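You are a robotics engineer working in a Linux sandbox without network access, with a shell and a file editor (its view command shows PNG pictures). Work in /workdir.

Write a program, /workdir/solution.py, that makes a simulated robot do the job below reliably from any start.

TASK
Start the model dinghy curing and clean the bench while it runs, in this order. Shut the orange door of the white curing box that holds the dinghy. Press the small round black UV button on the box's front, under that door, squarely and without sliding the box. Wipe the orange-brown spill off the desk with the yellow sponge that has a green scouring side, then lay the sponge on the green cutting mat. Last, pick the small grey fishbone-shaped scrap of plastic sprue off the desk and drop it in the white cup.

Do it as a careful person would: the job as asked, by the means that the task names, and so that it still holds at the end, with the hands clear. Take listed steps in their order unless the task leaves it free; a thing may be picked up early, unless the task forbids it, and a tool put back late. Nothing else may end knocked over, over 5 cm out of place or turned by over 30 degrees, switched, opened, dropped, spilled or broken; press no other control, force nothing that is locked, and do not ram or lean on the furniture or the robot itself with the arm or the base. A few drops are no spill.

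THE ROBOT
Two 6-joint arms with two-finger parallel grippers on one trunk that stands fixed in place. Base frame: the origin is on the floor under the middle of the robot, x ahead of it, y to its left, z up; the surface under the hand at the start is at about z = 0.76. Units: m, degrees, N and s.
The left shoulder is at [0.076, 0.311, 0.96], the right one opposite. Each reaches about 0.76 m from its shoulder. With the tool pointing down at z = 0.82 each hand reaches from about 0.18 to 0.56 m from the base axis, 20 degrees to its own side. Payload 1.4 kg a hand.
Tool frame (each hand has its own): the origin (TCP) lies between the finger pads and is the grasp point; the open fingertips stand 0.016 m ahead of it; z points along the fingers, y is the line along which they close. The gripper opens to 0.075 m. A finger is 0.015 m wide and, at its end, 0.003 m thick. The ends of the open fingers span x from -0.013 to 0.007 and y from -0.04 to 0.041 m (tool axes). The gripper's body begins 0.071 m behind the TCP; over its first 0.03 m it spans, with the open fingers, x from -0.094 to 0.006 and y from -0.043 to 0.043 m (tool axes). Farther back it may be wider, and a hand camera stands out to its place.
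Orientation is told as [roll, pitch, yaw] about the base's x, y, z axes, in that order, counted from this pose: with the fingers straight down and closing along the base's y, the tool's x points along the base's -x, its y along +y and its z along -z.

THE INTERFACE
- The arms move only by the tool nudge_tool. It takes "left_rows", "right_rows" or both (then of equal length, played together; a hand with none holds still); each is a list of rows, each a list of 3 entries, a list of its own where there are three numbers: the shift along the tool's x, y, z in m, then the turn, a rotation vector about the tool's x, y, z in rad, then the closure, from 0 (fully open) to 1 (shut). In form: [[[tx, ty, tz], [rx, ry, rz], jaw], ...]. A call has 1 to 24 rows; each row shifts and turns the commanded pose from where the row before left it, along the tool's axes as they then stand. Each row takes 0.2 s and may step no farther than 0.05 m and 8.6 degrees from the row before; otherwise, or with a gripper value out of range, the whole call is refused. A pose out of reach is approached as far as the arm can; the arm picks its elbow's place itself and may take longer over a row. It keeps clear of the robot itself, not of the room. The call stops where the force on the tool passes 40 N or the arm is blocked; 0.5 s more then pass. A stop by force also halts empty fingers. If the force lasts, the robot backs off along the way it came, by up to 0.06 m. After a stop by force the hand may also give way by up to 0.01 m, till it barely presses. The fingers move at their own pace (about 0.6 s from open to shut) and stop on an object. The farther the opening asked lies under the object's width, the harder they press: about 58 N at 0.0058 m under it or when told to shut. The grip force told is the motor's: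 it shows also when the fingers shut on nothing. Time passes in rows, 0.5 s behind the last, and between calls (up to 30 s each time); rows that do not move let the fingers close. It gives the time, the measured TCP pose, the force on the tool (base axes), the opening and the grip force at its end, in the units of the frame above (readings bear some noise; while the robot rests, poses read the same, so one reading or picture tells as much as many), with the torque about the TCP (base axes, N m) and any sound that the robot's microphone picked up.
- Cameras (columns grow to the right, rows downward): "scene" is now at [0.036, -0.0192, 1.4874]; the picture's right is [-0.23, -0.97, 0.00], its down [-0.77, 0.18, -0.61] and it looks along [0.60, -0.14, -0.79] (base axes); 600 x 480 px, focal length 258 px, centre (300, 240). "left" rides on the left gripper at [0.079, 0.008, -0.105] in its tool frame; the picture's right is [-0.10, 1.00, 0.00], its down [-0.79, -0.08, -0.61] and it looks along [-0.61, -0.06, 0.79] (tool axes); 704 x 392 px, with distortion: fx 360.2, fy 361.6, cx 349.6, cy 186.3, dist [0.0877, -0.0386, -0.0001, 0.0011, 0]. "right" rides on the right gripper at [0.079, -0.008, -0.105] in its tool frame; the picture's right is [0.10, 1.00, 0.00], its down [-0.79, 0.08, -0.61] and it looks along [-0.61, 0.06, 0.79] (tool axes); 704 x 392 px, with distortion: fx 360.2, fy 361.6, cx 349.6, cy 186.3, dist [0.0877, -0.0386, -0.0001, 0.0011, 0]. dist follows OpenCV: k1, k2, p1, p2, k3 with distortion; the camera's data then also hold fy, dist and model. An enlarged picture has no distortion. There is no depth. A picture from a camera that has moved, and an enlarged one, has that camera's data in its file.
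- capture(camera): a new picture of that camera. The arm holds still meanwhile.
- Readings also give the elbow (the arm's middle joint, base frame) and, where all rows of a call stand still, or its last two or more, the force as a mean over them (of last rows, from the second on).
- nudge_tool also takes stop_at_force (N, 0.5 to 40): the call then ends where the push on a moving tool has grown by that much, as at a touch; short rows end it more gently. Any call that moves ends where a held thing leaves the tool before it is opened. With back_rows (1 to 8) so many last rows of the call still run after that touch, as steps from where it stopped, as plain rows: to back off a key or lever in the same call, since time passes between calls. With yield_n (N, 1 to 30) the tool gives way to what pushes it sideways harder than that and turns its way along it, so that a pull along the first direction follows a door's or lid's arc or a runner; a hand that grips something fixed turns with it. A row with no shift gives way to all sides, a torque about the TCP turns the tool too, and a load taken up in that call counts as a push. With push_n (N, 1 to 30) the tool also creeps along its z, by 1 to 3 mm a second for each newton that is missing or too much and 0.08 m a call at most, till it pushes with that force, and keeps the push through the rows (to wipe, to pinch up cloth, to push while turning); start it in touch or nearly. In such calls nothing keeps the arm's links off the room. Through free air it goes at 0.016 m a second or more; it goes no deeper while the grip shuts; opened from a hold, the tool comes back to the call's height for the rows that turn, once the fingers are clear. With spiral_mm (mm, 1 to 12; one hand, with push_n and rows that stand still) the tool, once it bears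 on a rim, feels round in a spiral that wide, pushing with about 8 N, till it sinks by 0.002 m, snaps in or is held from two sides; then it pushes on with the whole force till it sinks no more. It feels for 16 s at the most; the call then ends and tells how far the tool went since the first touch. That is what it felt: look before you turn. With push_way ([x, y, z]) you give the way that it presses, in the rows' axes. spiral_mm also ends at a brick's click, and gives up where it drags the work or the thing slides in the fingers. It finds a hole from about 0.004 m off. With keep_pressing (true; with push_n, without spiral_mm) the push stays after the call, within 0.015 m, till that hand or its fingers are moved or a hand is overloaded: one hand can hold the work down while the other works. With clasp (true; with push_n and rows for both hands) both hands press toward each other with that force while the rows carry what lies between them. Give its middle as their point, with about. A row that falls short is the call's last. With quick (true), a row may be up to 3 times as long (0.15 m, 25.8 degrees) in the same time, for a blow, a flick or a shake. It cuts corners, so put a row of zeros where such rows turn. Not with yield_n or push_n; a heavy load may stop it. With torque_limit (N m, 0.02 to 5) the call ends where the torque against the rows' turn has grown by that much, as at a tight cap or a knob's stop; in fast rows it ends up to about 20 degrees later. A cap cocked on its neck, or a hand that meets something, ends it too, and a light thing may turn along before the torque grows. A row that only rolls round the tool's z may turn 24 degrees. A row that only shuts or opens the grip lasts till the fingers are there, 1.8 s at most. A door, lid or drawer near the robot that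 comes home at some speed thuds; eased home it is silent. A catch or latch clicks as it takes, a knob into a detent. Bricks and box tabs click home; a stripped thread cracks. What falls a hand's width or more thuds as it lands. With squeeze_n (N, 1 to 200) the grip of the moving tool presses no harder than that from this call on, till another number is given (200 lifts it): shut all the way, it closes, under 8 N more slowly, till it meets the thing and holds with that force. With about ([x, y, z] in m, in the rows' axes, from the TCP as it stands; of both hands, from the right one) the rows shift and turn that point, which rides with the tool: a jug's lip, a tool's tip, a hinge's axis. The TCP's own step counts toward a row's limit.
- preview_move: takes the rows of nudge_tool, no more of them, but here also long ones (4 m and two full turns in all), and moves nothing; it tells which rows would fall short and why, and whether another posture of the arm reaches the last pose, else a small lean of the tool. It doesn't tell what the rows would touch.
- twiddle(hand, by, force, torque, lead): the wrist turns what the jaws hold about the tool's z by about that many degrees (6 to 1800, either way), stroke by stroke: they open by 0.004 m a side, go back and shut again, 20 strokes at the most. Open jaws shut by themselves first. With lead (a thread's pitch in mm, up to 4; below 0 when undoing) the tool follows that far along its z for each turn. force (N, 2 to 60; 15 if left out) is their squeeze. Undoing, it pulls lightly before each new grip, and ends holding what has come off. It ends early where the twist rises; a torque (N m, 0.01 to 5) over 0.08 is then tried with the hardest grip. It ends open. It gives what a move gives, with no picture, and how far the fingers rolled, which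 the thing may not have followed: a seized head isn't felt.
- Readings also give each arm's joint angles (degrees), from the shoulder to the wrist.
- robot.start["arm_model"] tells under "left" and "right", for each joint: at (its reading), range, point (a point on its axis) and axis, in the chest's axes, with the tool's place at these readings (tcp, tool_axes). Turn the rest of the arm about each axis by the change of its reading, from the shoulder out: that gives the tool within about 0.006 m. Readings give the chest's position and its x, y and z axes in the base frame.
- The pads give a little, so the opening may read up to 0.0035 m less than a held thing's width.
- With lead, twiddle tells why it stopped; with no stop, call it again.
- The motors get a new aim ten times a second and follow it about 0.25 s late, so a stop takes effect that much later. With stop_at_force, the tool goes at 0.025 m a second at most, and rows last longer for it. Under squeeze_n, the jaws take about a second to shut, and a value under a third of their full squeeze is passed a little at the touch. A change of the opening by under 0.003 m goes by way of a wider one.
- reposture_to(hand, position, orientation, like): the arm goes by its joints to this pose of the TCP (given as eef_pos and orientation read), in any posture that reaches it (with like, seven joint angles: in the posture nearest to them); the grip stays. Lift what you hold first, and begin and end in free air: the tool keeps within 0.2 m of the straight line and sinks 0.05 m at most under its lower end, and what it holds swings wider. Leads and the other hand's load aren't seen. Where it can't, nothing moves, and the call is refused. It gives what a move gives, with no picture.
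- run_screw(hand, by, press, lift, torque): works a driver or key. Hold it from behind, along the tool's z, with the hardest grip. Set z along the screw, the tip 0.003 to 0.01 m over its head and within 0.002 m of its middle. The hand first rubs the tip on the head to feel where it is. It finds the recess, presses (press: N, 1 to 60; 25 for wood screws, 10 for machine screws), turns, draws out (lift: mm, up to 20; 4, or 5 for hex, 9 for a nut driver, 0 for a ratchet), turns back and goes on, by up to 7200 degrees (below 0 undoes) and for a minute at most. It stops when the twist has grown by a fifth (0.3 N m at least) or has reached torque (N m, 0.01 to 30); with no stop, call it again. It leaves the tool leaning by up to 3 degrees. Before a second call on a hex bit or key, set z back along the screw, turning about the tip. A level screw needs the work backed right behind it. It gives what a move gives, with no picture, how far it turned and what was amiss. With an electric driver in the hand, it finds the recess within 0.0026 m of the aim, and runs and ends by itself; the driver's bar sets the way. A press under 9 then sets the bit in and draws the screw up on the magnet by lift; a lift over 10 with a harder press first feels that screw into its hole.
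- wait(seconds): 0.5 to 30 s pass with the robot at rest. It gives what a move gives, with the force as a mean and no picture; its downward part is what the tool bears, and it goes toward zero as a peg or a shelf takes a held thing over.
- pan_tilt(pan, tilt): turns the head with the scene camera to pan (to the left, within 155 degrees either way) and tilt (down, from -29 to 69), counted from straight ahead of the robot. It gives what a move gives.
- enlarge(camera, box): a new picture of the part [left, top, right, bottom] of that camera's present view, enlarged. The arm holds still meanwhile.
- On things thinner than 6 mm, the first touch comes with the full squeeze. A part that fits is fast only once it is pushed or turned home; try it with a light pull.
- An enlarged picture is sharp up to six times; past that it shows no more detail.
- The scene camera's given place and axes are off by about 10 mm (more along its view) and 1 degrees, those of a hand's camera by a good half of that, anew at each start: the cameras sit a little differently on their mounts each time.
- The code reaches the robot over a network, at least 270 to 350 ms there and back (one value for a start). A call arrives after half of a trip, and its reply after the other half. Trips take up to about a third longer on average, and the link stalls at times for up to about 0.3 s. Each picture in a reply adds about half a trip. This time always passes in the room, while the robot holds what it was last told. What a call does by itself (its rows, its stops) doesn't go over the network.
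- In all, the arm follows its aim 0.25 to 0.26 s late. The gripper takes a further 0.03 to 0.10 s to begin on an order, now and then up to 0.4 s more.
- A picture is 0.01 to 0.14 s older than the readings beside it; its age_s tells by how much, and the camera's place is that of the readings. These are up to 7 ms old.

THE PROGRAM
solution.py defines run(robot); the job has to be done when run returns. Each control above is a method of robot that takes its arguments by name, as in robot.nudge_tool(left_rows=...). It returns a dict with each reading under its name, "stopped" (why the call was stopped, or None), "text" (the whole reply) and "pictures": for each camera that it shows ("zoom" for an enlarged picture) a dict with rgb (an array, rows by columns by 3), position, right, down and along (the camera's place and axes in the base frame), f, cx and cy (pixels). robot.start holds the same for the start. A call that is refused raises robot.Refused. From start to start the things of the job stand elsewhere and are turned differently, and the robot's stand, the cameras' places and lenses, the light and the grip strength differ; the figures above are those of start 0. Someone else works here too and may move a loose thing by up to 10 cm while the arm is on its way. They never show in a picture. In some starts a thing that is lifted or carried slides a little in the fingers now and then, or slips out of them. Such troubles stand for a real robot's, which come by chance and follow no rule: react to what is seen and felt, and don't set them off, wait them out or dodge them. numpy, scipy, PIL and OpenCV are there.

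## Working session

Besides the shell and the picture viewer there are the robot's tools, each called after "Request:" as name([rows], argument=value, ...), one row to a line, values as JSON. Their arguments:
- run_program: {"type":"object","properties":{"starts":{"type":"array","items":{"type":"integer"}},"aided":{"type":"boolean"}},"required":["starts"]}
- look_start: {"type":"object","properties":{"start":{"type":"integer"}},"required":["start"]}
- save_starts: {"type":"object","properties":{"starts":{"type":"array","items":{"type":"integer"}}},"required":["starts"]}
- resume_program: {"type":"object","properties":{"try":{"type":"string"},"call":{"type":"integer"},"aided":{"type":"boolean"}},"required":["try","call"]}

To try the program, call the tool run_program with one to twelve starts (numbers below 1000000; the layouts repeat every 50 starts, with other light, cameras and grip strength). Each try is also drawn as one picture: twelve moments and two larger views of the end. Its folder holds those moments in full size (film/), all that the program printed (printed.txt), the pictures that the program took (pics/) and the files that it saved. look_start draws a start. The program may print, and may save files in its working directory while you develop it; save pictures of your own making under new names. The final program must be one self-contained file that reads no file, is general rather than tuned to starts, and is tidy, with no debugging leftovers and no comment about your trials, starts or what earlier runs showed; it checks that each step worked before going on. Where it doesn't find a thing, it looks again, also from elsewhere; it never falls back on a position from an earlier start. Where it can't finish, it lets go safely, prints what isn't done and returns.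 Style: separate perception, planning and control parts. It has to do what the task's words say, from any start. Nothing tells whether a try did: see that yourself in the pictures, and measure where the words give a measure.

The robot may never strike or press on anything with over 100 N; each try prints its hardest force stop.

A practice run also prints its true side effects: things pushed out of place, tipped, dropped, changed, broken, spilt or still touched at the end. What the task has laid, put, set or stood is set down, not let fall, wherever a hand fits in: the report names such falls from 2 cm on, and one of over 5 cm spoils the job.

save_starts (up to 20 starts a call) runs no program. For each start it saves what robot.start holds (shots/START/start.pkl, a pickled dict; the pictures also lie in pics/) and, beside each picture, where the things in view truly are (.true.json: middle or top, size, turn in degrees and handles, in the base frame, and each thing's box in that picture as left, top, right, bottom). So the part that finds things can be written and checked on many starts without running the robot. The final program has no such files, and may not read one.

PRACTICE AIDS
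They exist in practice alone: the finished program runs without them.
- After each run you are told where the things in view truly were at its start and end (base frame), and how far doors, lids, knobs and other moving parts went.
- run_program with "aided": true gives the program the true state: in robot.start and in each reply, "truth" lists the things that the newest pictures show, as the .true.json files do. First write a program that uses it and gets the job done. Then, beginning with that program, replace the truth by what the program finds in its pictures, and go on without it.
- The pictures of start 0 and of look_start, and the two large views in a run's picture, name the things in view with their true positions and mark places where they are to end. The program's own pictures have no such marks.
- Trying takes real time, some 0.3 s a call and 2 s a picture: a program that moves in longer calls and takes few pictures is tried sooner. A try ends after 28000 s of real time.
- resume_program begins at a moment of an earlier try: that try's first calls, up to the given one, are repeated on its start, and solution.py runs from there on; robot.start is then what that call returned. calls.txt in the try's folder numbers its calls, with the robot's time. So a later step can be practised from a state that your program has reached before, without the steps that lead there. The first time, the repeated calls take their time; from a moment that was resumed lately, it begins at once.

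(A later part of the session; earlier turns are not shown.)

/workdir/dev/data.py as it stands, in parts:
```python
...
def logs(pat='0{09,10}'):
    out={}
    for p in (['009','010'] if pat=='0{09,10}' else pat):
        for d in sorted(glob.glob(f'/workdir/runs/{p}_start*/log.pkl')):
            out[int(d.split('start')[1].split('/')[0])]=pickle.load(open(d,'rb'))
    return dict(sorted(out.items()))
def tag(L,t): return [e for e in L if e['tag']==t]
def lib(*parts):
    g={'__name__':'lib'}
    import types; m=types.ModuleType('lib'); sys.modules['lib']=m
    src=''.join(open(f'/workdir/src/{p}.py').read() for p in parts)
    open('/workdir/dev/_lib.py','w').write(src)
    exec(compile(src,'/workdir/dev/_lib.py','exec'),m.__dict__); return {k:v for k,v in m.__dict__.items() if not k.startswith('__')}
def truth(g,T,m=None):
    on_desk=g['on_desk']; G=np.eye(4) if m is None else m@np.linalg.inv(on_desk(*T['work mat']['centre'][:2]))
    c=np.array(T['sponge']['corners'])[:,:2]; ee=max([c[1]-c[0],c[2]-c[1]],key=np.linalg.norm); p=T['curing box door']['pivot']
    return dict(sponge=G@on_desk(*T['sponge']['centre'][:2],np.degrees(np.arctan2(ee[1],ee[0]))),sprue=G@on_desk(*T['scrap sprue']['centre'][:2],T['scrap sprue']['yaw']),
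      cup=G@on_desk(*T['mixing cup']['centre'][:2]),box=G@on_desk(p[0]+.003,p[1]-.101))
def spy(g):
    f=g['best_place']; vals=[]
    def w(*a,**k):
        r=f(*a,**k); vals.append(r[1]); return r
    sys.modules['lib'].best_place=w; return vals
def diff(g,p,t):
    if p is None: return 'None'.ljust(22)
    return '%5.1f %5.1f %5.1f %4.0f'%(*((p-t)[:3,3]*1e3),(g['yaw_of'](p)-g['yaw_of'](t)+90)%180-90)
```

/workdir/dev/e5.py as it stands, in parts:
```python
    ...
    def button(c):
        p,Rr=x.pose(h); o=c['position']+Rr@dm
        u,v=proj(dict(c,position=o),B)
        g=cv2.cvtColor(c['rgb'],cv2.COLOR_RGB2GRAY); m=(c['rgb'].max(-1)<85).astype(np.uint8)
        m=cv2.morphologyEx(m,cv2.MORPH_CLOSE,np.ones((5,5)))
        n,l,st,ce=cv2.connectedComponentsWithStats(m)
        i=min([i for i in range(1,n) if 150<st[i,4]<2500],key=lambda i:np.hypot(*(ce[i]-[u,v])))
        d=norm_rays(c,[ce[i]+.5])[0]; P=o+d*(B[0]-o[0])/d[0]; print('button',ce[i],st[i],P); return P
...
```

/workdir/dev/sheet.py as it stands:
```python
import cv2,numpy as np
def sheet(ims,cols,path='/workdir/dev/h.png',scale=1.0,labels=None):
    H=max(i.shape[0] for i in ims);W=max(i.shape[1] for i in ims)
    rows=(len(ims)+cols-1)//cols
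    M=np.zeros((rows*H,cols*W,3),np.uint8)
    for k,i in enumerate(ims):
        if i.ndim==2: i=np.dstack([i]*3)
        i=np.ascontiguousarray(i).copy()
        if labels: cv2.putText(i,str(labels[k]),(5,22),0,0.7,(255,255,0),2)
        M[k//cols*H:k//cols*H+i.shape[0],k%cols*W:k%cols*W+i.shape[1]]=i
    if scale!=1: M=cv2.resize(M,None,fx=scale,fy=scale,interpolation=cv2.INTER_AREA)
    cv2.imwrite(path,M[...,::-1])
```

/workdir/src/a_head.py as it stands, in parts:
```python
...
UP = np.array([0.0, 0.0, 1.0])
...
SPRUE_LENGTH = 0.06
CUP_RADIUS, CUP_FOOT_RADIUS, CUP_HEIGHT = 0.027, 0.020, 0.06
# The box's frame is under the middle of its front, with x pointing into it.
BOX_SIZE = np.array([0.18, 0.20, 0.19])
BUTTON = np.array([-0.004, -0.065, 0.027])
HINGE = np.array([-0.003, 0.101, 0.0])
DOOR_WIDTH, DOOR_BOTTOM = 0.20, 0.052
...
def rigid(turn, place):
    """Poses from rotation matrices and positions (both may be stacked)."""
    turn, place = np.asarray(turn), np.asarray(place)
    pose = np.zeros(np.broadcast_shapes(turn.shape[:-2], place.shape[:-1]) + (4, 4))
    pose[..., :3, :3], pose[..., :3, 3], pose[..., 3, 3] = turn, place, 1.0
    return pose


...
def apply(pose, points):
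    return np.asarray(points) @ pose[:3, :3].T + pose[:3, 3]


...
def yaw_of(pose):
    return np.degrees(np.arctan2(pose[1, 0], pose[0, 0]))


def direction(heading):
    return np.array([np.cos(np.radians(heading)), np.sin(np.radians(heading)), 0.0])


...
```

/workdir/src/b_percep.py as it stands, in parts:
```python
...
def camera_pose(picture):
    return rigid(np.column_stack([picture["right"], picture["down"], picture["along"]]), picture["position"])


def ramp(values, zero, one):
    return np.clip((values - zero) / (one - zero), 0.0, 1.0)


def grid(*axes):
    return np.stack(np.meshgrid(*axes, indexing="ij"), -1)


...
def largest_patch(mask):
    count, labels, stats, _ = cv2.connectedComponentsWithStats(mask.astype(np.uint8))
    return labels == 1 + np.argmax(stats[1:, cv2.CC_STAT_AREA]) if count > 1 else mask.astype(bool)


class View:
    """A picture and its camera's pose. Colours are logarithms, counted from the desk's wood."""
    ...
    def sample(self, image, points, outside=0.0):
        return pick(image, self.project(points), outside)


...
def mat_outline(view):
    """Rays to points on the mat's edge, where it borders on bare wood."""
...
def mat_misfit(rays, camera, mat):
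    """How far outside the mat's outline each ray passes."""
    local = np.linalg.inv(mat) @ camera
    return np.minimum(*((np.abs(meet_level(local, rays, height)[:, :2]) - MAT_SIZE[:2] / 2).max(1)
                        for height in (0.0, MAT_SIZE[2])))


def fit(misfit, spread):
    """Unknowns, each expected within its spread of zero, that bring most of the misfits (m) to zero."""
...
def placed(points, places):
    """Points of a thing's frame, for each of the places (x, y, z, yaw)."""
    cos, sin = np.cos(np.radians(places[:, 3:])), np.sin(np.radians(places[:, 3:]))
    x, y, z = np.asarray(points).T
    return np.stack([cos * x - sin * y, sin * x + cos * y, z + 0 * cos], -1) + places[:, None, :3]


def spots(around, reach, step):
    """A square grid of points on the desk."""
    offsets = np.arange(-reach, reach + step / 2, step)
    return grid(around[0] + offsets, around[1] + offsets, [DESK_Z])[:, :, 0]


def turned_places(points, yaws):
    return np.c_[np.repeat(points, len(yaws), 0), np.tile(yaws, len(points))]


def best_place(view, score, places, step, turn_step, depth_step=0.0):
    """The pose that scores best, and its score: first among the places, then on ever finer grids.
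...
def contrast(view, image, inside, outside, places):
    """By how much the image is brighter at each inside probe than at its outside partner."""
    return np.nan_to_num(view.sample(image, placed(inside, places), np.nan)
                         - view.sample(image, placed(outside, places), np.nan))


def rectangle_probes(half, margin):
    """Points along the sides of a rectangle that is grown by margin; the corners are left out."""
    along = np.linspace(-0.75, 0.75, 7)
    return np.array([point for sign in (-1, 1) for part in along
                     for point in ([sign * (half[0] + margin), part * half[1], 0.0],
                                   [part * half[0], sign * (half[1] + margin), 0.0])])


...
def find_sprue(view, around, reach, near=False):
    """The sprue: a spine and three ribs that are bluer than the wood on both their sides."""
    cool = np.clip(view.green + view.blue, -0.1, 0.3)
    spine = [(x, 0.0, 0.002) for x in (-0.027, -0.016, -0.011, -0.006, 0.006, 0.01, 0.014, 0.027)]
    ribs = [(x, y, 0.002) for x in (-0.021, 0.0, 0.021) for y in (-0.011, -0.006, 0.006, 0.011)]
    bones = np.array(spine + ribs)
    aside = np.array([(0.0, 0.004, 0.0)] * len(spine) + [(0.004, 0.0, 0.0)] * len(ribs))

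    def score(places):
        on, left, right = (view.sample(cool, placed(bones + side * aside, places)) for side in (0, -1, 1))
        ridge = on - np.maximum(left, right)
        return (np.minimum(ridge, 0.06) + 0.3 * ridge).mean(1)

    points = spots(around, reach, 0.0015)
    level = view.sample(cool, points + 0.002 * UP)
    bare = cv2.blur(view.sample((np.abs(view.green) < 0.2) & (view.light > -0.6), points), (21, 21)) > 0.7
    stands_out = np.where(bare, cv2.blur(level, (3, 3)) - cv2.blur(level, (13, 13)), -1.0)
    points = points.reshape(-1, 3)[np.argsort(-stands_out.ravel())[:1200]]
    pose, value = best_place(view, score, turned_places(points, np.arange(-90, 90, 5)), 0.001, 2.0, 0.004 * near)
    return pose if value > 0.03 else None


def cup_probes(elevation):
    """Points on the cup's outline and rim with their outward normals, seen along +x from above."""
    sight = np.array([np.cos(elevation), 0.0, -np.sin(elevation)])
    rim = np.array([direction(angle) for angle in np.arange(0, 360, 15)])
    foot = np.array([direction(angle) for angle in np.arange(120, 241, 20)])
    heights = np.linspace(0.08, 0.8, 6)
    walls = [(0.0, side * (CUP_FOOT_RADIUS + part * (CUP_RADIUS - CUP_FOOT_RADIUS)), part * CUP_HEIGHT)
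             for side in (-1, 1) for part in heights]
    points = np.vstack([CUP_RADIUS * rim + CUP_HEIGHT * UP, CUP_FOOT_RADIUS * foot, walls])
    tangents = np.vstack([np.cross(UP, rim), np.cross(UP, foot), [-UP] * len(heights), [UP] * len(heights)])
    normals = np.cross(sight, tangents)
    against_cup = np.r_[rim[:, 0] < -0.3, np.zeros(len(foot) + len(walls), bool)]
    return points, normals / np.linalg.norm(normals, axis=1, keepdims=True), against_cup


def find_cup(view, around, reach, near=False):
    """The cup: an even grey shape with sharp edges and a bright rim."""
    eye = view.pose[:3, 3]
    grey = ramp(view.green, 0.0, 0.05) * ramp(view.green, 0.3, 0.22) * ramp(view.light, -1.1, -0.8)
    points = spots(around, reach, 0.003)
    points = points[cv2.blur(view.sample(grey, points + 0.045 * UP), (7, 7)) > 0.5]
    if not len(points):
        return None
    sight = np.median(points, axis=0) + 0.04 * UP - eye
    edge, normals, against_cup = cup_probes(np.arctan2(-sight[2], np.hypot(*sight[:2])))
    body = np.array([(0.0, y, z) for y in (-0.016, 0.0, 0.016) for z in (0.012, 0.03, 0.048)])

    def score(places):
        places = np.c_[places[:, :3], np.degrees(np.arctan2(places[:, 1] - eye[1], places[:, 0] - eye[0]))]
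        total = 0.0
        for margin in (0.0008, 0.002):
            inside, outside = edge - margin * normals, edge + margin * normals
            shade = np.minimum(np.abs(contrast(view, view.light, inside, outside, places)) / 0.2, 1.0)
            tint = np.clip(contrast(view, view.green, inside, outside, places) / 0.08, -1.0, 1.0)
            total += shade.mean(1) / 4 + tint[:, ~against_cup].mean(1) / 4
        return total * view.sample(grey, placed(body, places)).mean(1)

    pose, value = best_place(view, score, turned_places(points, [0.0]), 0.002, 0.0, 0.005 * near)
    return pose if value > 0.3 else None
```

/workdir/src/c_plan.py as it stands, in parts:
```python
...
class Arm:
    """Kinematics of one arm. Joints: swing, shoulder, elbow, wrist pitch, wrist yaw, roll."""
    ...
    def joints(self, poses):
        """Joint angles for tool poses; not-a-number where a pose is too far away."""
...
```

View /workdir/dev/h.png

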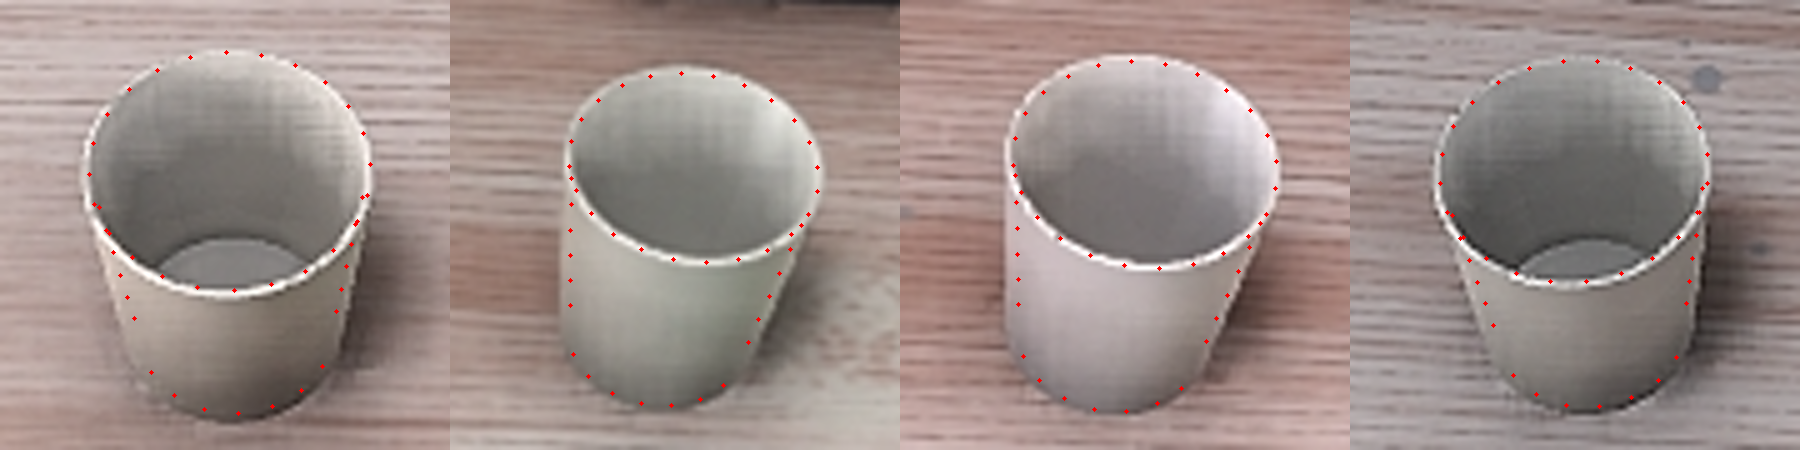

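```bash
cd /workdir; python3 - <<'E'
s=open('/workdir/src/a_head.py').read()
s=s.replace("= 0.027, 0.020, 0.06","= 0.028, 0.0225, 0.06")
open('/workdir/src/a_head.py','w').write(s)
s=open('/workdir/src/b_percep.py').read()
a=s.index("def cup_probes"); 
s=s[:a]+'''def cup_probes(elevation):
    """The cup as seen along +x from above: its outline and its rim, each as points with outward normals."""
    sight = np.array([np.cos(elevation), 0.0, -np.sin(elevation)])

    def arc(radius, height, first, last, count):
        out = np.array([direction(angle) for angle in np.linspace(first, last, count)])
        normals = np.cross(sight, np.cross(UP, out))
        return np.stack([radius * out + height * UP, normals / np.linalg.norm(normals, axis=1, keepdims=True)])

    walls = [arc(CUP_FOOT_RADIUS + part * (CUP_RADIUS - CUP_FOOT_RADIUS), part * CUP_HEIGHT, -90, 90, 2)
             for part in np.linspace(0.05, 0.85, 7)]
    outline = [arc(CUP_RADIUS, CUP_HEIGHT, -75, 75, 9), arc(CUP_FOOT_RADIUS, 0.0, 120, 240, 5), *walls]
    return np.concatenate(outline, 1), arc(CUP_RADIUS - 0.0007, CUP_HEIGHT, 0, 345, 24)


def find_cup(view, around, reach, near=False):
    """The cup: an even grey shape with a bright rim."""
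    eye = view.pose[:3, 3]
    grey = ramp(view.green, -0.02, 0.04) * ramp(view.green, 0.26, 0.2) * ramp(view.light, -1.1, -0.8)
    points = spots(around, reach, 0.002)
    points = points[cv2.blur(view.sample(grey, points + 0.045 * UP), (11, 11)) > 0.6]
    if not len(points):
        return None
    sight = np.median(points, axis=0) + 0.04 * UP - eye
    (edge, outward), (rim, rim_outward) = cup_probes(np.arctan2(-sight[2], np.hypot(*sight[:2])))
    body = np.array([(0.0, y, z) for y in (-0.018, 0.0, 0.018) for z in (0.012, 0.03, 0.048)])

    def score(places):
        places = np.c_[places[:, :3], np.degrees(np.arctan2(places[:, 1] - eye[1], places[:, 0] - eye[0]))]
        shade = np.abs(contrast(view, view.light, edge - 0.001 * outward, edge + 0.001 * outward, places))
        tint = contrast(view, view.green, edge - 0.002 * outward, edge + 0.002 * outward, places)
        shine = contrast(view, view.light, rim, rim - 0.002 * rim_outward, places)
        parts = [np.clip(part, -1, 1).mean(1) for part in (shade / 0.15, tint / 0.07, shine / 0.12)]
        return np.mean(parts, axis=0) * view.sample(grey, placed(body, places)).mean(1)

    pose, value = best_place(view, score, turned_places(points, [0.0]), 0.0015, 0.0, 0.005 * near)
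    return pose if value > 0.4 else None
'''
open('/workdir/src/b_percep.py','w').write(s)
E
cat > dev/p4.py <<'E'
import sys,time; sys.path.insert(0,'/workdir/dev')
from data import *
g=lib('a_head','b_percep'); globals().update(g); vals=spy(g); M=sys.modules['lib']
D=logs(); H=pickle.load(open('/workdir/dev/heads.pkl','rb'))
bp=M.best_place
for s,L in D.items():
    C,m=H[s]; out=''
    for n,t,f in (('sprue','left',find_sprue),('cup','mid',find_cup),('cup','left',find_cup)):
        e=tag(L,t)[0]; v=View(e['pic'],camera_pose(e['pic'])@C); T=truth(g,e['T'],m); t0=time.time(); vals.append(np.nan); M.best_place=bp
        p=f(v,[0.45,0.0],0.4); out+=f'| {n} {diff(g,p,T[n])} {vals[-1]:.3f} {time.time()-t0:.1f}s'
        M.best_place=lambda v,sc,pl,*a: bp(v,sc,pl[np.linalg.norm(pl[:,:2]-T[n][:2,3],axis=1)>0.04],*a)
        p=f(v,[0.45,0.0],0.4); out+=f' false {vals[-1]:.3f}'
    print(s,out)
E
python3 dev/p4.py
```

```text
50 | sprue   0.7   1.9   0.0    0 0.082 0.3s false 0.020| cup   0.4   1.2   0.0    0 0.817 0.2s false 0.218| cup   0.6   1.0   0.0    0 0.859 0.2s false 0.177
51 | sprue  -1.3   1.5   0.0   -0 0.094 0.2s false 0.026| cup  -0.7   0.7   0.0   -1 0.762 0.2s false 0.232| cup  -0.9   0.5   0.0   -1 0.738 0.2s false 0.221
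52 | sprue   0.1   0.5   0.0    1 0.099 0.2s false 0.025| cup  -0.7   0.5   0.0   -0 0.763 0.2s false 0.323| cup  -0.2   1.0   0.0   -0 0.803 0.2s false 0.265
53 | sprue   0.4   0.3   0.0    1 0.082 0.2s false 0.023| cup   0.0   0.9   0.0   -0 0.761 0.2s false 0.292| cup   0.2   1.1   0.0   -0 0.757 0.2s false 0.210
54 | sprue  -0.7   1.5   0.0    1 0.086 0.3s false 0.023| cup  -0.3   0.6   0.0    0 0.829 0.2s false 0.283| cup None                   0.254 0.2s false 0.254
55 | sprue  -0.6   2.7   0.0   -1 0.092 0.2s false 0.020| cup   0.2   0.9   0.0   -0 0.817 0.2s false 0.235| cup   0.3   0.8   0.0   -0 0.810 0.2s false 0.204
56 | sprue  -1.2   2.6   0.0   -0 0.102 0.2s false 0.025| cup  -0.1   0.8   0.0    1 0.803 0.3s false 0.249| cup   0.1   0.6   0.0    1 0.805 0.2s false 0.242
57 | sprue  -0.8   2.1   0.0    0 0.088 0.3s false 0.027| cup   0.3   1.0   0.0   -0 0.884 0.2s false 0.284| cup   0.3   0.8   0.0   -0 0.418 0.2s false 0.260
58 | sprue  -1.2   1.6   0.0   -0 0.097 0.2s false 0.023| cup  -0.1   0.8   0.0    0 0.713 0.2s false 0.389| cup  -0.0   0.8   0.0    0 0.722 0.2s false 0.222
59 | sprue   1.1   1.6   0.0    1 0.089 0.2s false 0.043| cup  -0.4   0.9   0.0    0 0.744 0.2s false 0.270| cup  -0.6   0.7   0.0    0 0.765 0.2s false 0.231
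60 | sprue  -0.1   0.7   0.0    1 0.085 0.3s false 0.024| cup  -0.8   0.8   0.0    0 0.685 0.2s false 0.269| cup  -0.7   1.0   0.0    0 0.700 0.2s false 0.240
61 | sprue  -1.0   2.8   0.0    0 0.099 0.2s false 0.032| cup  -0.4   0.7   0.0   -0 0.852 0.3s false 0.258| cup None                   0.293 0.2s false 0.244
62 | sprue  -0.5   0.7   0.0   -0 0.083 0.2s false 0.025| cup   0.1   0.8   0.0    1 0.889 0.2s false 0.330| cup None                   0.254 0.2s false 0.254
63 | sprue  -0.4   2.2   0.0   -0 0.090 0.2s false 0.027| cup  -0.4   0.8   0.0    1 0.824 0.2s false 0.280| cup  -0.7   0.6   0.0    1 0.831 0.2s false 0.238
64 | sprue  -1.2   1.2   0.0   -0 0.092 0.2s false 0.023| cup  -0.3   0.9   0.0    0 0.849 0.3s false 0.262| cup None                   0.221 0.2s false 0.221
65 | sprue  -0.2   0.6   0.0    1 0.087 0.3s false 0.025| cup  -0.1   0.8   0.0    1 0.788 0.3s false 0.307| cup  -0.1   0.8   0.0    1 0.780 0.2s false 0.260
```

```bash
cd /workdir; sed -i 's/return pose if value > 0.4 else None/return pose if value > 0.48 else None/; s/return pose if value > 0.03 else None/return pose if value > 0.05 else None/' src/b_percep.py
cat >> src/b_percep.py <<'E'


def button_probes(radius):
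    return np.array([BUTTON + [0.002, radius * x, radius * y] for x, y, _ in map(direction, np.arange(0, 360, 30))])


def darkness(view, inside, outside, places):
    return np.clip(contrast(view, -view.light, inside, outside, places) / 0.6, -1.0, 1.0).mean(1)


def find_box(view, around, reach):
    """The curing box, by its white roof with the dark gap under it, its display and its button."""
    white = ramp(view.green, 0.0, 0.04) * ramp(view.green, 0.26, 0.2) * ramp(view.light, -0.3, -0.1)
    roof = grid([0.01, 0.04], np.linspace(-0.085, 0.085, 5), [BOX_SIZE[2]]).reshape(-1, 3)
    eaves = grid([0.0], np.linspace(-0.085, 0.085, 12), [BOX_SIZE[2] - 0.005]).reshape(-1, 3)

    def display(margin):
        return DISPLAY + rectangle_probes(DISPLAY_HALF, margin)[:, [2, 0, 1]]

    def score(places):
        total = 0.0
        for margin in (0.001, 0.003):
            total += (darkness(view, button_probes(BUTTON_RADIUS - margin), button_probes(BUTTON_RADIUS + margin), places)
                      + darkness(view, display(-margin), display(margin), places)
                      + darkness(view, eaves - margin * UP, eaves + margin * UP, places)) / 6
        return total * view.sample(white, placed(roof, places)).mean(1)

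    points = spots(around, reach, 0.003)
    points = points[cv2.blur(view.sample(white, points + [0.025, 0.0, BOX_SIZE[2]]), (41, 9)) > 0.7]
    pose, value = best_place(view, score, turned_places(points, np.arange(-12, 13, 4)), 0.002, 2.0)
    return pose if value > 0.25 else None


def find_door_angle(view, box):
    """How far the orange door stands open, by its free edge and its upper and lower edges."""
    orange = ramp(view.green, -0.2, -0.45)
    half = np.array([DOOR_WIDTH, BOX_SIZE[2] - DOOR_BOTTOM]) / 2
    angles = np.arange(-3.0, 112.0, 0.25)
    hinge = apply(box, HINGE)
    places = np.c_[np.tile(hinge, (len(angles), 1)), yaw_of(box) - angles]
    scores = 0.0
    for margin in (0.002, 0.005, 0.012):
        inside, outside = (rectangle_probes(half, sign * margin)[:, [2, 0, 1]] + [0, -half[0], DOOR_BOTTOM + half[1]]
                           for sign in (-1, 1))
        scores += contrast(view, orange, inside, outside, places).mean(1) / 3
    return angles[np.argmax(scores)] if scores.max() > 0.25 else None


def find_fingertips(views):
    """Pixels of the two open fingertips: the tops of the shapes that stay dark in all the views."""
    brightest = np.max([view.light + 0.8 * np.clip(np.abs(view.green - 0.1) - 0.1, 0.0, 1.0) for view in views], 0)
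    tips, first_row = [], 90
    for left, right in ((190, 340), (370, 520)):
        window = np.exp(brightest[first_row:230, left:right])
        level = (np.percentile(window[70:], 10) + np.percentile(window[:40], 30)) / 2
        finger = largest_patch(cv2.morphologyEx((window < level).astype(np.uint8), cv2.MORPH_OPEN, np.ones((3, 3))))
        end = np.argmax(finger.any(1)) + 6
        columns = np.nonzero(finger[:end])[1]
        tips.append((left + columns.mean(), first_row + end - 0.5 - len(columns) / 8.0))
    return np.array(tips)


def calibrate_mount(views, mount, opening):
    """The hand camera's true pose on the tool, from where it sees the fingertips; None if they don't fit."""
    tips = np.array([[0.0055, side * (opening / 2 + 0.002), 0.0148] for side in (-1, 1)])
    rays = views[0].rays(find_fingertips(views)) @ mount[:3, :3].T
    rays /= np.linalg.norm(rays, axis=1, keepdims=True)
    across = np.eye(3) - rays[:, :, None] * rays[:, None]
    place = np.linalg.lstsq(across.reshape(-1, 3), (across @ tips[..., None]).ravel(), rcond=None)[0]
    error = np.linalg.norm(across @ (tips - place)[..., None])
    if error > 0.002 or np.linalg.norm(place - mount[:3, 3]) > 0.03:
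        return None
    return rigid(mount[:3, :3], place), error
E
python3 - <<'E'
s=open('/workdir/src/a_head.py').read()
s=s.replace("BUTTON = np.array([-0.004, -0.065, 0.027])","BUTTON, BUTTON_RADIUS = np.array([-0.004, -0.065, 0.027]), 0.0088\nDISPLAY, DISPLAY_HALF = np.array([0.0, 0.01, 0.031]), np.array([0.0295, 0.0105])")
open('/workdir/src/a_head.py','w').write(s)
E
cat > dev/p6.py <<'E'
import sys,time; sys.path.insert(0,'/workdir/dev')
from data import *
g=lib('a_head','b_percep'); globals().update(g); vals=spy(g); M=sys.modules['lib']
D=logs(); H=pickle.load(open('/workdir/dev/heads.pkl','rb'))
for s,L in D.items():
    C,m=H[s]; out=''
    for t in ('wide','box'):
        e=tag(L,t)[0]; v=View(e['pic'],camera_pose(e['pic'])@C); T=truth(g,e['T'],m); t0=time.time(); vals.append(np.nan)
        p=find_box(v,*(([0.6,0.0],0.45) if t=='wide' else (T['box'][:3,3],0.03))); out+=f'| {diff(g,p,T["box"])} {vals[-1]:.2f} {time.time()-t0:.1f}s {find_door_angle(v,p) if p is not None else ""}'
    for n in ('left','right'):
        E=[e for e in tag(L,'cal') if e['hand']==n]; V=[View(e['pic'],camera_pose(e['pic'])) for e in E]; mt=np.linalg.inv(E[0]['read'])@camera_pose(E[0]['pic'])
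        r=calibrate_mount(V,mt,E[0]['gap']); r1=[calibrate_mount([v],mt,E[0]['gap']) for v in V]
        out+=' | '+('None' if r is None else '%s %.1f'%(((r[0]-mt)[:3,3]*1e3).round(0),r[1]*1e3))+' '+str([None if (q is None or r is None) else round(float(np.linalg.norm((q[0]-r[0])[:3,3])*1e3),1) for q in r1])
    print(s,out)
E
python3 dev/p6.py
```

```text
50 |   1.0  -0.0   0.0   -0 0.47 0.9s 50.5|   1.0   1.2   0.0    0 0.82 0.1s 50.0 | [-0.  4. -5.] 0.0 [0.1, 0.5] | [-3. -2.  2.] 0.7 [0.2, 0.4]
51 |  -0.3   1.0   0.0    0 0.63 0.8s 50.25|   1.0   1.2   0.0    0 0.87 0.1s 50.0 | [ 2.  0. -1.] 0.1 [0.2, 0.4] | [ 2. -1. -5.] 0.1 [0.3, 0.0]
52 |  -0.1   0.7   0.0    1 0.57 0.9s 50.5|   0.7   0.3   0.0    0 0.83 0.1s 50.0 | [  3.   5. -11.] 0.1 [0.2, 0.2] | [-4. -3.  1.] 0.1 [0.2, 0.2]
53 |   0.4   0.8   0.0    0 0.45 0.9s 50.5|   0.5   1.2   0.0   -1 0.53 0.0s 49.25 | [ 8.  3. -3.] 0.1 [0.4, 24.4] | [ 3. -0.  5.] 0.4 [0.3, 0.1]
54 |   0.1   0.6   0.0    1 0.51 0.9s 50.75|   0.8   0.7   0.0    1 0.83 0.1s 50.25 | [3. 1. 6.] 0.3 [0.1, 0.2] | [ 6. -1.  2.] 0.1 [0.1, 0.3]
55 |   0.6   1.2   0.0    0 0.53 0.9s 50.0|   1.2   1.3   0.0    0 0.84 0.1s 49.75 | [-1.  2.  1.] 0.9 [0.2, 0.3] | [1. 1. 1.] 0.5 [0.1, 0.2]
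56 |   0.8   1.0   0.0    0 0.55 0.9s 50.25|   0.7   1.2   0.0    1 0.80 0.1s 50.0 | [ 12.  -3. -19.] 0.2 [0.4, 0.3] | [-15.  -1.  10.] 0.3 [0.0, 0.3]
57 |   1.0   0.5   0.0    0 0.52 1.0s 50.25|   1.0   0.7   0.0    0 0.48 0.0s 50.0 | [ 0.  1. -1.] 0.6 [0.1, 0.1] | [-4. -1.  3.] 0.3 [0.0, 0.2]
58 |   1.4   0.6   0.0    0 0.48 0.9s 50.75|   1.2   0.5   0.0    1 0.79 0.1s 50.25 | [ 11.   1. -19.] 0.1 [0.1, 0.3] | [ 6. -3. -6.] 0.4 [0.7, 0.1]
59 |   0.5   0.6   0.0    0 0.62 0.9s 50.0|   0.7   1.2   0.0    1 0.82 0.1s 50.0 | [ 1.  3. -1.] 0.1 [0.2, 0.2] | [-4. -6.  3.] 0.4 [0.1, None]
60 |   0.5   0.9   0.0    0 0.57 0.9s 50.25|   0.5   1.0   0.0    1 0.78 0.1s 50.0 | [-4.  2. -5.] 0.9 [0.1, 0.3] | [-6. -3.  2.] 0.6 [0.0, 0.3]
61 |  -0.3   0.3   0.0    0 0.64 1.0s 50.25|   0.5   1.3   0.0    1 0.81 0.1s 50.0 | [-1.  1. -0.] 0.2 [0.1, 0.3] | [ 3.  2. -7.] 0.3 [0.2, 0.1]
62 |  -0.0   1.4   0.0    0 0.53 0.8s 49.75|   0.7   1.0   0.0    1 0.88 0.1s 50.0 | [-13.  -0.   6.] 0.4 [0.1, 0.1] | [ 3.  3. -7.] 0.0 [0.2, 0.2]
63 |   0.4   1.2   0.0    0 0.60 1.0s 49.75|   1.0   1.0   0.0    0 0.54 0.0s 49.75 | [-1. -4. -4.] 0.1 [0.5, 0.6] | [-1.  2. -2.] 0.6 [0.2, 0.1]
64 |   1.3   1.1   0.0   -1 0.48 0.8s 49.25|   0.8   1.0   0.0    0 0.82 0.1s 50.0 | [-4.  6. -1.] 0.3 [0.2, 0.1] | [-13.  10.   1.] 0.5 [0.2, 0.1]
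65 |   0.4   1.4   0.0    0 0.61 0.9s 49.75|   0.8   0.5   0.0    1 0.90 0.1s 50.0 | [-6.  3.  7.] 0.3 [0.2, 0.2] | [-11.   4.  12.] 0.3 [0.0, 0.3]
```

```bash
cd /workdir; python3 - <<'E'
s=open('/workdir/src/b_percep.py').read()
s=s.replace("    return rigid(mount[:3, :3], place), error","    return rigid(mount[:3, :3], place)")
s+='''

def calibrate_arm(side, sights, mount, mat):
    """The arm's true kinematics, from sights of the mat: pairs of joint angles and outline rays."""
    def misfit(unknowns):
        arm = Arm(side, unknowns[:6], unknowns[6:])
        return np.concatenate([mat_misfit(rays, arm.pose(joints) @ mount, mat) for joints, rays in sights])

    unknowns, error = fit(misfit, np.array([1.0, 0.7, 0.7, 3.0, 3.0, 3.0, 0.012, 0.012, 0.012]))
    return Arm(side, unknowns[:6], unknowns[6:]), error
'''
open('/workdir/src/b_percep.py','w').write(s)
E
cat > dev/p7.py <<'E'
import sys,time; sys.path.insert(0,'/workdir/dev')
from data import *
g=lib('a_head','b_percep','c_plan'); globals().update(g); vals=spy(g); M=sys.modules['lib']
D=logs(); H=pickle.load(open('/workdir/dev/heads.pkl','rb')); A={}
for s,L in D.items():
    C,m=H[s]; out=''
    for n,side in (('right',-1),('left',1)):
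        E=[e for e in tag(L,'cal') if e['hand']==n]; V=[View(e['pic'],camera_pose(e['pic'])) for e in E]; mt=np.linalg.inv(E[0]['read'])@camera_pose(E[0]['pic'])
        mount=calibrate_mount(V,mt,E[0]['gap']); N=Arm(side)
        arm,err=calibrate_arm(side,[(N.joints(e['read']),mat_outline(v)) for e,v in zip(E,V)],mount,m)
        out+='| %.1f '%(err*1e3)+('%s %s'%(arm.offsets.round(1),(arm.shift*1e3).round(0)) if side>0 else '')
    A[s]=(arm,mount)
    out=out.ljust(70)
    for n,f in (('sponge',find_sponge),('sprue',find_sprue),('cup',find_cup)):
        for e in tag(L,n):
            v=View(e['pic'],arm.pose(N.joints(e['read']))@mount); T=truth(g,e['T'],m); vals.append(np.nan)
            p=f(v,T[n][:3,3],0.04,True); out+=f'|{n[:3]} {diff(g,p,T[n])} {vals[-1]:.2f}'
    print(s,out)
pickle.dump({s:(a.offsets,a.shift,mo) for s,(a,mo) in A.items()},open('/workdir/dev/arms.pkl','wb'))
E
python3 dev/p7.py
```

```text
50 | 0.4 | 0.4 [ 1.1  2.8  0.3 -2.8  0.4 -2.1] [-10.  -1.  18.]          |spo  -5.7  14.0  -1.7    0 0.96|cup  -6.5  18.4  -4.3    0 0.58
51 | 0.4 | 0.5 [-0.7  0.7  0.2  0.8  3.3 -3.1] [10.  9.  5.]             |spo  -1.5   5.2   3.9   -1 0.96|spr   0.4   7.4   2.6    1 0.10|cup  -2.1   3.2   2.9   -1 0.67
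52 | 0.3 | 0.3 [ 2.1  1.   0.1 -4.3  0.1 -2.2] [-32.  -8.   6.]          |spo  -7.7   7.3   1.7    0 0.74|spr -13.5   3.8   1.8    0 0.11|cup None                   0.41
53 | 0.4 | 0.3 [ 0.1 -0.4  0.3  0.   4.1 -3.5] [ 7. -1. -2.]             |spo   1.9   0.3   3.5    0 0.96|cup   1.3   6.7   0.9   -0 0.76
54 | 0.3 | 0.6 [ 2.5  1.1  0.1 -3.  -1.4 -0.6] [-15.   0.   4.]          |spo  -2.9   5.3   0.6    0 0.98|cup None                   0.41
55 | 0.3 | 0.6 [-0.7  0.8  0.2  2.2 -1.   1.7] [21.  5. -2.]             |spo None                   0.42|spr   2.1   2.7  -5.0    0 0.09|cup  25.3 -17.0  -0.5   -0 0.55
56 | 0.4 | 0.4 [ 0.9  1.7  0.  -2.   0.   0.3] [ 1. -1.  9.]             |spo  -6.0  10.2  -2.8   -1 0.95|spr -12.9  12.7   1.3   -1 0.12|cup  -7.0  15.1  -2.5    1 0.74
57 | 0.3 | 0.7 [ 1.6  1.1 -0.3 -0.6  1.1  1.9] [-3.  0.  1.]             |spo   0.6   1.2   1.2   -1 0.73|cup None                   0.39
58 | 0.5 | 0.3 [-0.9  0.   0.  -0.   0.5 -1.5] [14. -9.  2.]             |spo  -2.9  -0.5   4.0   -1 0.88|spr   1.4   3.9   1.3   -1 0.10|cup None                   0.40
59 | 0.4 | 0.4 [ 2.7  0.6  0.2  2.4 -0.8 -1.1] [ -6. -12.   0.]          |spo  -2.2   4.7   2.8   -0 0.90|spr None                   0.04|cup  -3.7   9.1  -1.5    0 0.73
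60 | 0.4 | 0.8 [-0.1  0.5 -0.1 -1.3  1.2  3.9] [ 4. -2. -0.]             |spo   0.7   1.3   1.7   -0 0.53|cup   0.7   5.0  -0.5    0 0.67
61 | 0.2 | 0.6 [ 1.   1.  -0.1  0.3  0.7 -0.6] [ 2. -0.  3.]             |spo   0.1   5.3  -0.6    0 0.98|spr  -5.8   5.8  -0.8    1 0.11|cup  -1.1   5.1  -1.6   -0 0.80
62 | 0.4 | 0.2 [ 0.6  0.7  0.1  0.3  1.  -4. ] [ 6. -0.  2.]             |spo  -1.4   4.9   2.3    1 0.89|cup  36.1 -28.2   0.8    1 0.60
63 | 0.2 | 0.5 [-0.7  1.1  0.  -0.2  1.   1.4] [ 8. 10.  7.]             |spo  -2.0   6.5   1.7   -0 0.85|cup  -1.2   9.0  -0.0    1 0.60
64 | 0.5 | 0.6 [ 0.3  1.4  0.5  1.7  0.2 -0.6] [26. -2.  9.]             |spo  -0.7   7.4  -1.9   -1 0.90|spr  -6.5   5.9   1.3   -0 0.11|cup None                   0.48
65 | 0.4 | 0.3 [-0.8  1.2  0.3  2.   1.1 -5.8] [13.  5.  4.]             |spo  -3.0   4.4   0.6   -0 0.96|cup   1.2   3.3  -5.8    1 0.67
```

```bash
cd /workdir; cat > dev/p8.py <<'E'
import sys,time; sys.path.insert(0,'/workdir/dev')
from data import *
D=logs()
S=[(55,'sponge'),(60,'sponge'),(59,'sprue'),(52,'cup'),(54,'cup'),(55,'cup'),(62,'cup'),(64,'cup'),(50,'cup')]
sheet([tag(D[s],t)[0]['pic']['rgb'] for s,t in S],3,scale=0.8,labels=S)
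E
python3 dev/p8.py
```

```text
(no output)
```

View /workdir/dev/h.png

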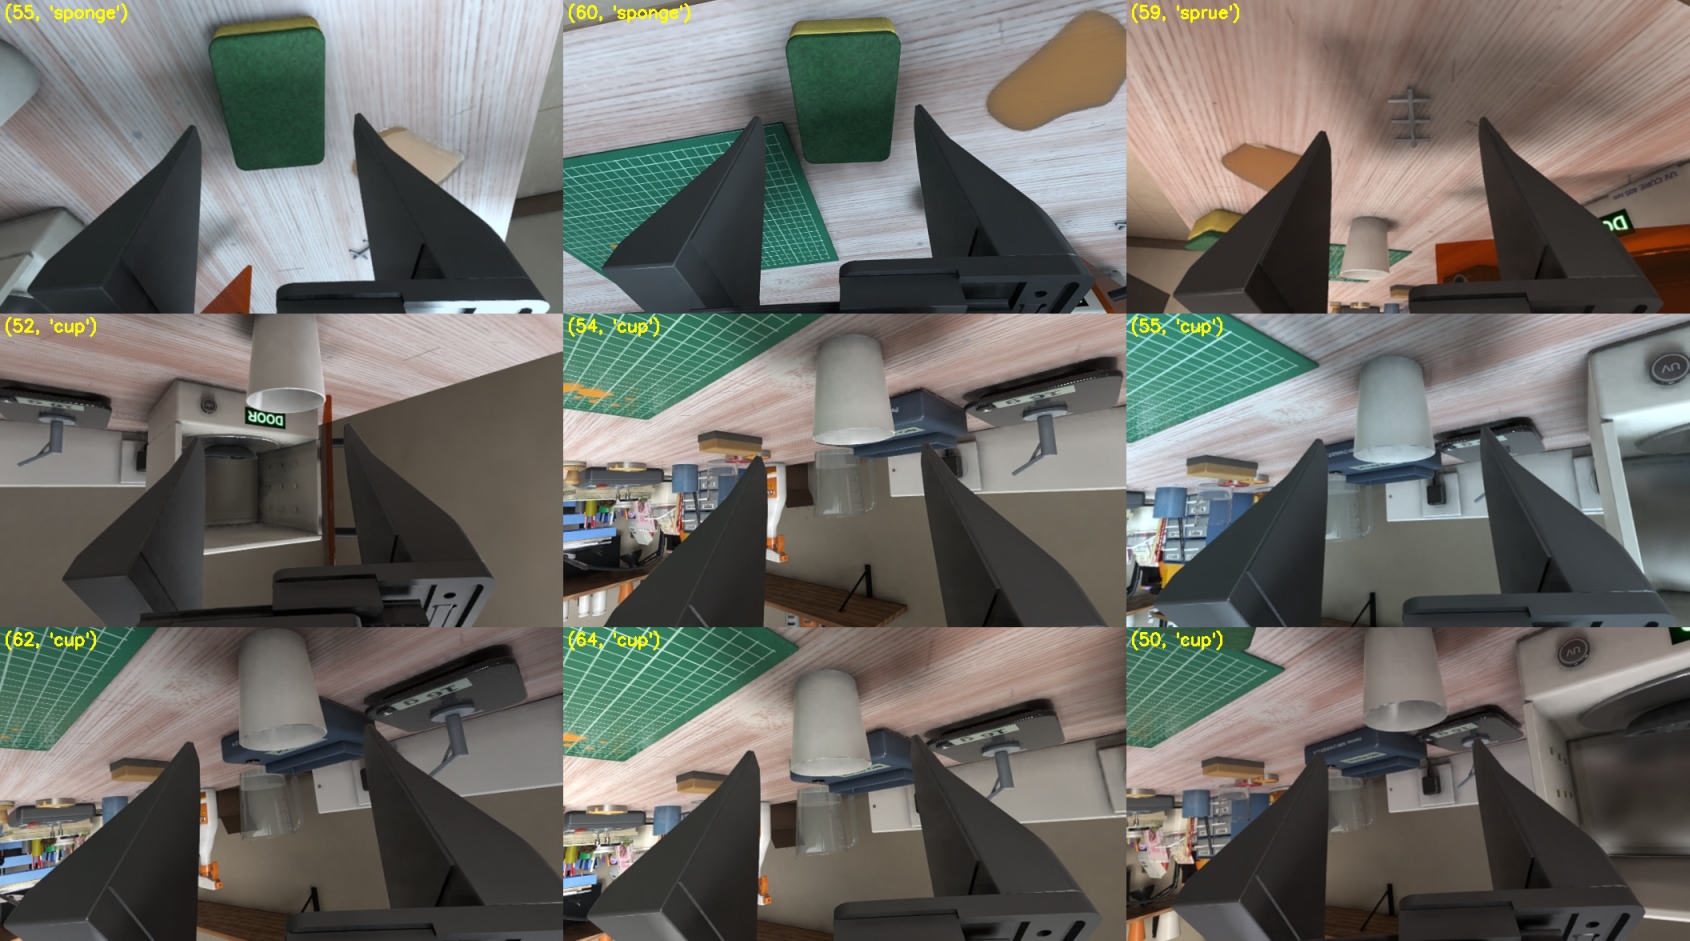

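```bash
cd /workdir; cat > dev/p9.py <<'E'
import sys,time; sys.path.insert(0,'/workdir/dev')
from data import *
g=lib('a_head','b_percep','c_plan'); globals().update(g)
D=logs(); H=pickle.load(open('/workdir/dev/heads.pkl','rb')); A=pickle.load(open('/workdir/dev/arms.pkl','rb')); N=Arm(1)
for s,L in D.items():
    C,m=H[s]; out=''; arm=Arm(1,*A[s][:2])
    for t in ('mid','sponge'):
        e=tag(L,t)[0]; v=View(e['pic'],camera_pose(e['pic'])@C if t=='mid' else arm.pose(N.joints(e['read']))@A[s][2]); T=truth(g,e['T'],m)
        P=apply(T['sponge'],grid(np.linspace(-.025,.025,9),np.linspace(-.012,.012,9),[.032])[:,:,0])
        out+='| S '+' '.join('%5.2f'%np.median(v.sample(i,P)) for i in (v.light,v.green,v.blue))
        P=apply(m,grid(np.linspace(-.09,.09,80),np.linspace(-.13,.13,80),[.003])[:,:,0]); X=np.array([v.sample(i,P).ravel() for i in (v.light,v.green,v.blue)]).T; X=X[X[:,1]>0.4]
        if len(X)>100: X=X[X[:,1]>np.median(X[:,1])]; out+=' M '+' '.join('%5.2f'%x for x in np.median(X,0))
        else: out+=' '*20
    e=tag(L,'cup')[0]; v=View(e['pic'],arm.pose(N.joints(e['read']))@A[s][2]); P=apply(T['cup'],grid(np.linspace(-.008,.008,5),np.linspace(-.008,.008,5),[.03])[:,:,0])
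    out+='| C '+' '.join('%5.2f'%np.median(v.sample(i,P)) for i in (v.light,v.green,v.blue))
    print(s,out)
E
python3 dev/p9.py
```

```text
50 | S -0.84  0.57 -0.30 M -0.79  0.88 -0.19| S -1.30  0.56 -0.30 M -0.50  0.55 -0.16| C -0.07  0.06 -0.01
51 | S -0.74  0.57 -0.30 M -0.79  0.93 -0.19| S -1.16  0.55 -0.30 M -0.75  0.78 -0.18| C -0.79  0.08  0.00
52 | S -0.78  0.57 -0.30 M -0.78  0.89 -0.19| S -0.89  0.56 -0.29 M -0.64  0.92 -0.18| C -0.22  0.02 -0.02
53 | S -0.76  0.58 -0.30 M -0.78  0.89 -0.18| S -0.95  0.57 -0.29 M -0.69  0.89 -0.18| C  0.08  0.08 -0.01
54 | S -0.77  0.57 -0.30 M -0.77  0.87 -0.18| S -1.28  0.56 -0.30 M -0.70  0.75 -0.17| C -0.13  0.12 -0.01
55 | S -0.80  0.57 -0.30 M -0.74  0.88 -0.18| S -1.05  0.64 -0.27                    | C  0.02  0.13  0.02
56 | S -0.82  0.57 -0.29 M -0.81  0.89 -0.18| S -1.08  0.55 -0.28 M -0.70  0.93 -0.18| C -0.13  0.06 -0.01
57 | S -0.77  0.56 -0.29 M -0.75  0.87 -0.17| S -1.09  0.55 -0.30 M -0.75  0.70 -0.16| C -0.17  0.00  0.00
58 | S -0.75  0.58 -0.29 M -0.74  0.89 -0.18| S -1.07  0.60 -0.29 M -0.64  0.85 -0.17| C -0.19  0.06 -0.01
59 | S -0.79  0.56 -0.30 M -0.80  0.88 -0.19| S -1.16  0.54 -0.31 M -0.82  0.78 -0.19| C -0.77  0.08 -0.01
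60 | S -0.78  0.56 -0.30 M -0.79  0.88 -0.19| S -1.09  0.63 -0.27 M -0.63  0.91 -0.15| C -0.28  0.14  0.01
61 | S -0.79  0.56 -0.29 M -0.80  0.93 -0.18| S -1.20  0.55 -0.29 M -0.71  0.90 -0.18| C  0.16  0.09  0.04
62 | S -0.79  0.56 -0.30 M -0.79  0.92 -0.20| S -1.20  0.56 -0.31 M -0.68  0.75 -0.19| C -0.03  0.09 -0.01
63 | S -0.75  0.57 -0.30 M -0.77  0.94 -0.19| S -0.84  0.49 -0.33 M -0.52  0.70 -0.20| C -0.69  0.08 -0.01
64 | S -0.83  0.57 -0.30 M -0.80  0.91 -0.18| S -1.20  0.54 -0.30 M -0.64  0.88 -0.19| C -0.02  0.11  0.01
65 | S -0.76  0.57 -0.30 M -0.81  0.95 -0.19| S -1.15  0.55 -0.30 M -0.82  0.82 -0.19| C -0.52  0.10  0.01
```

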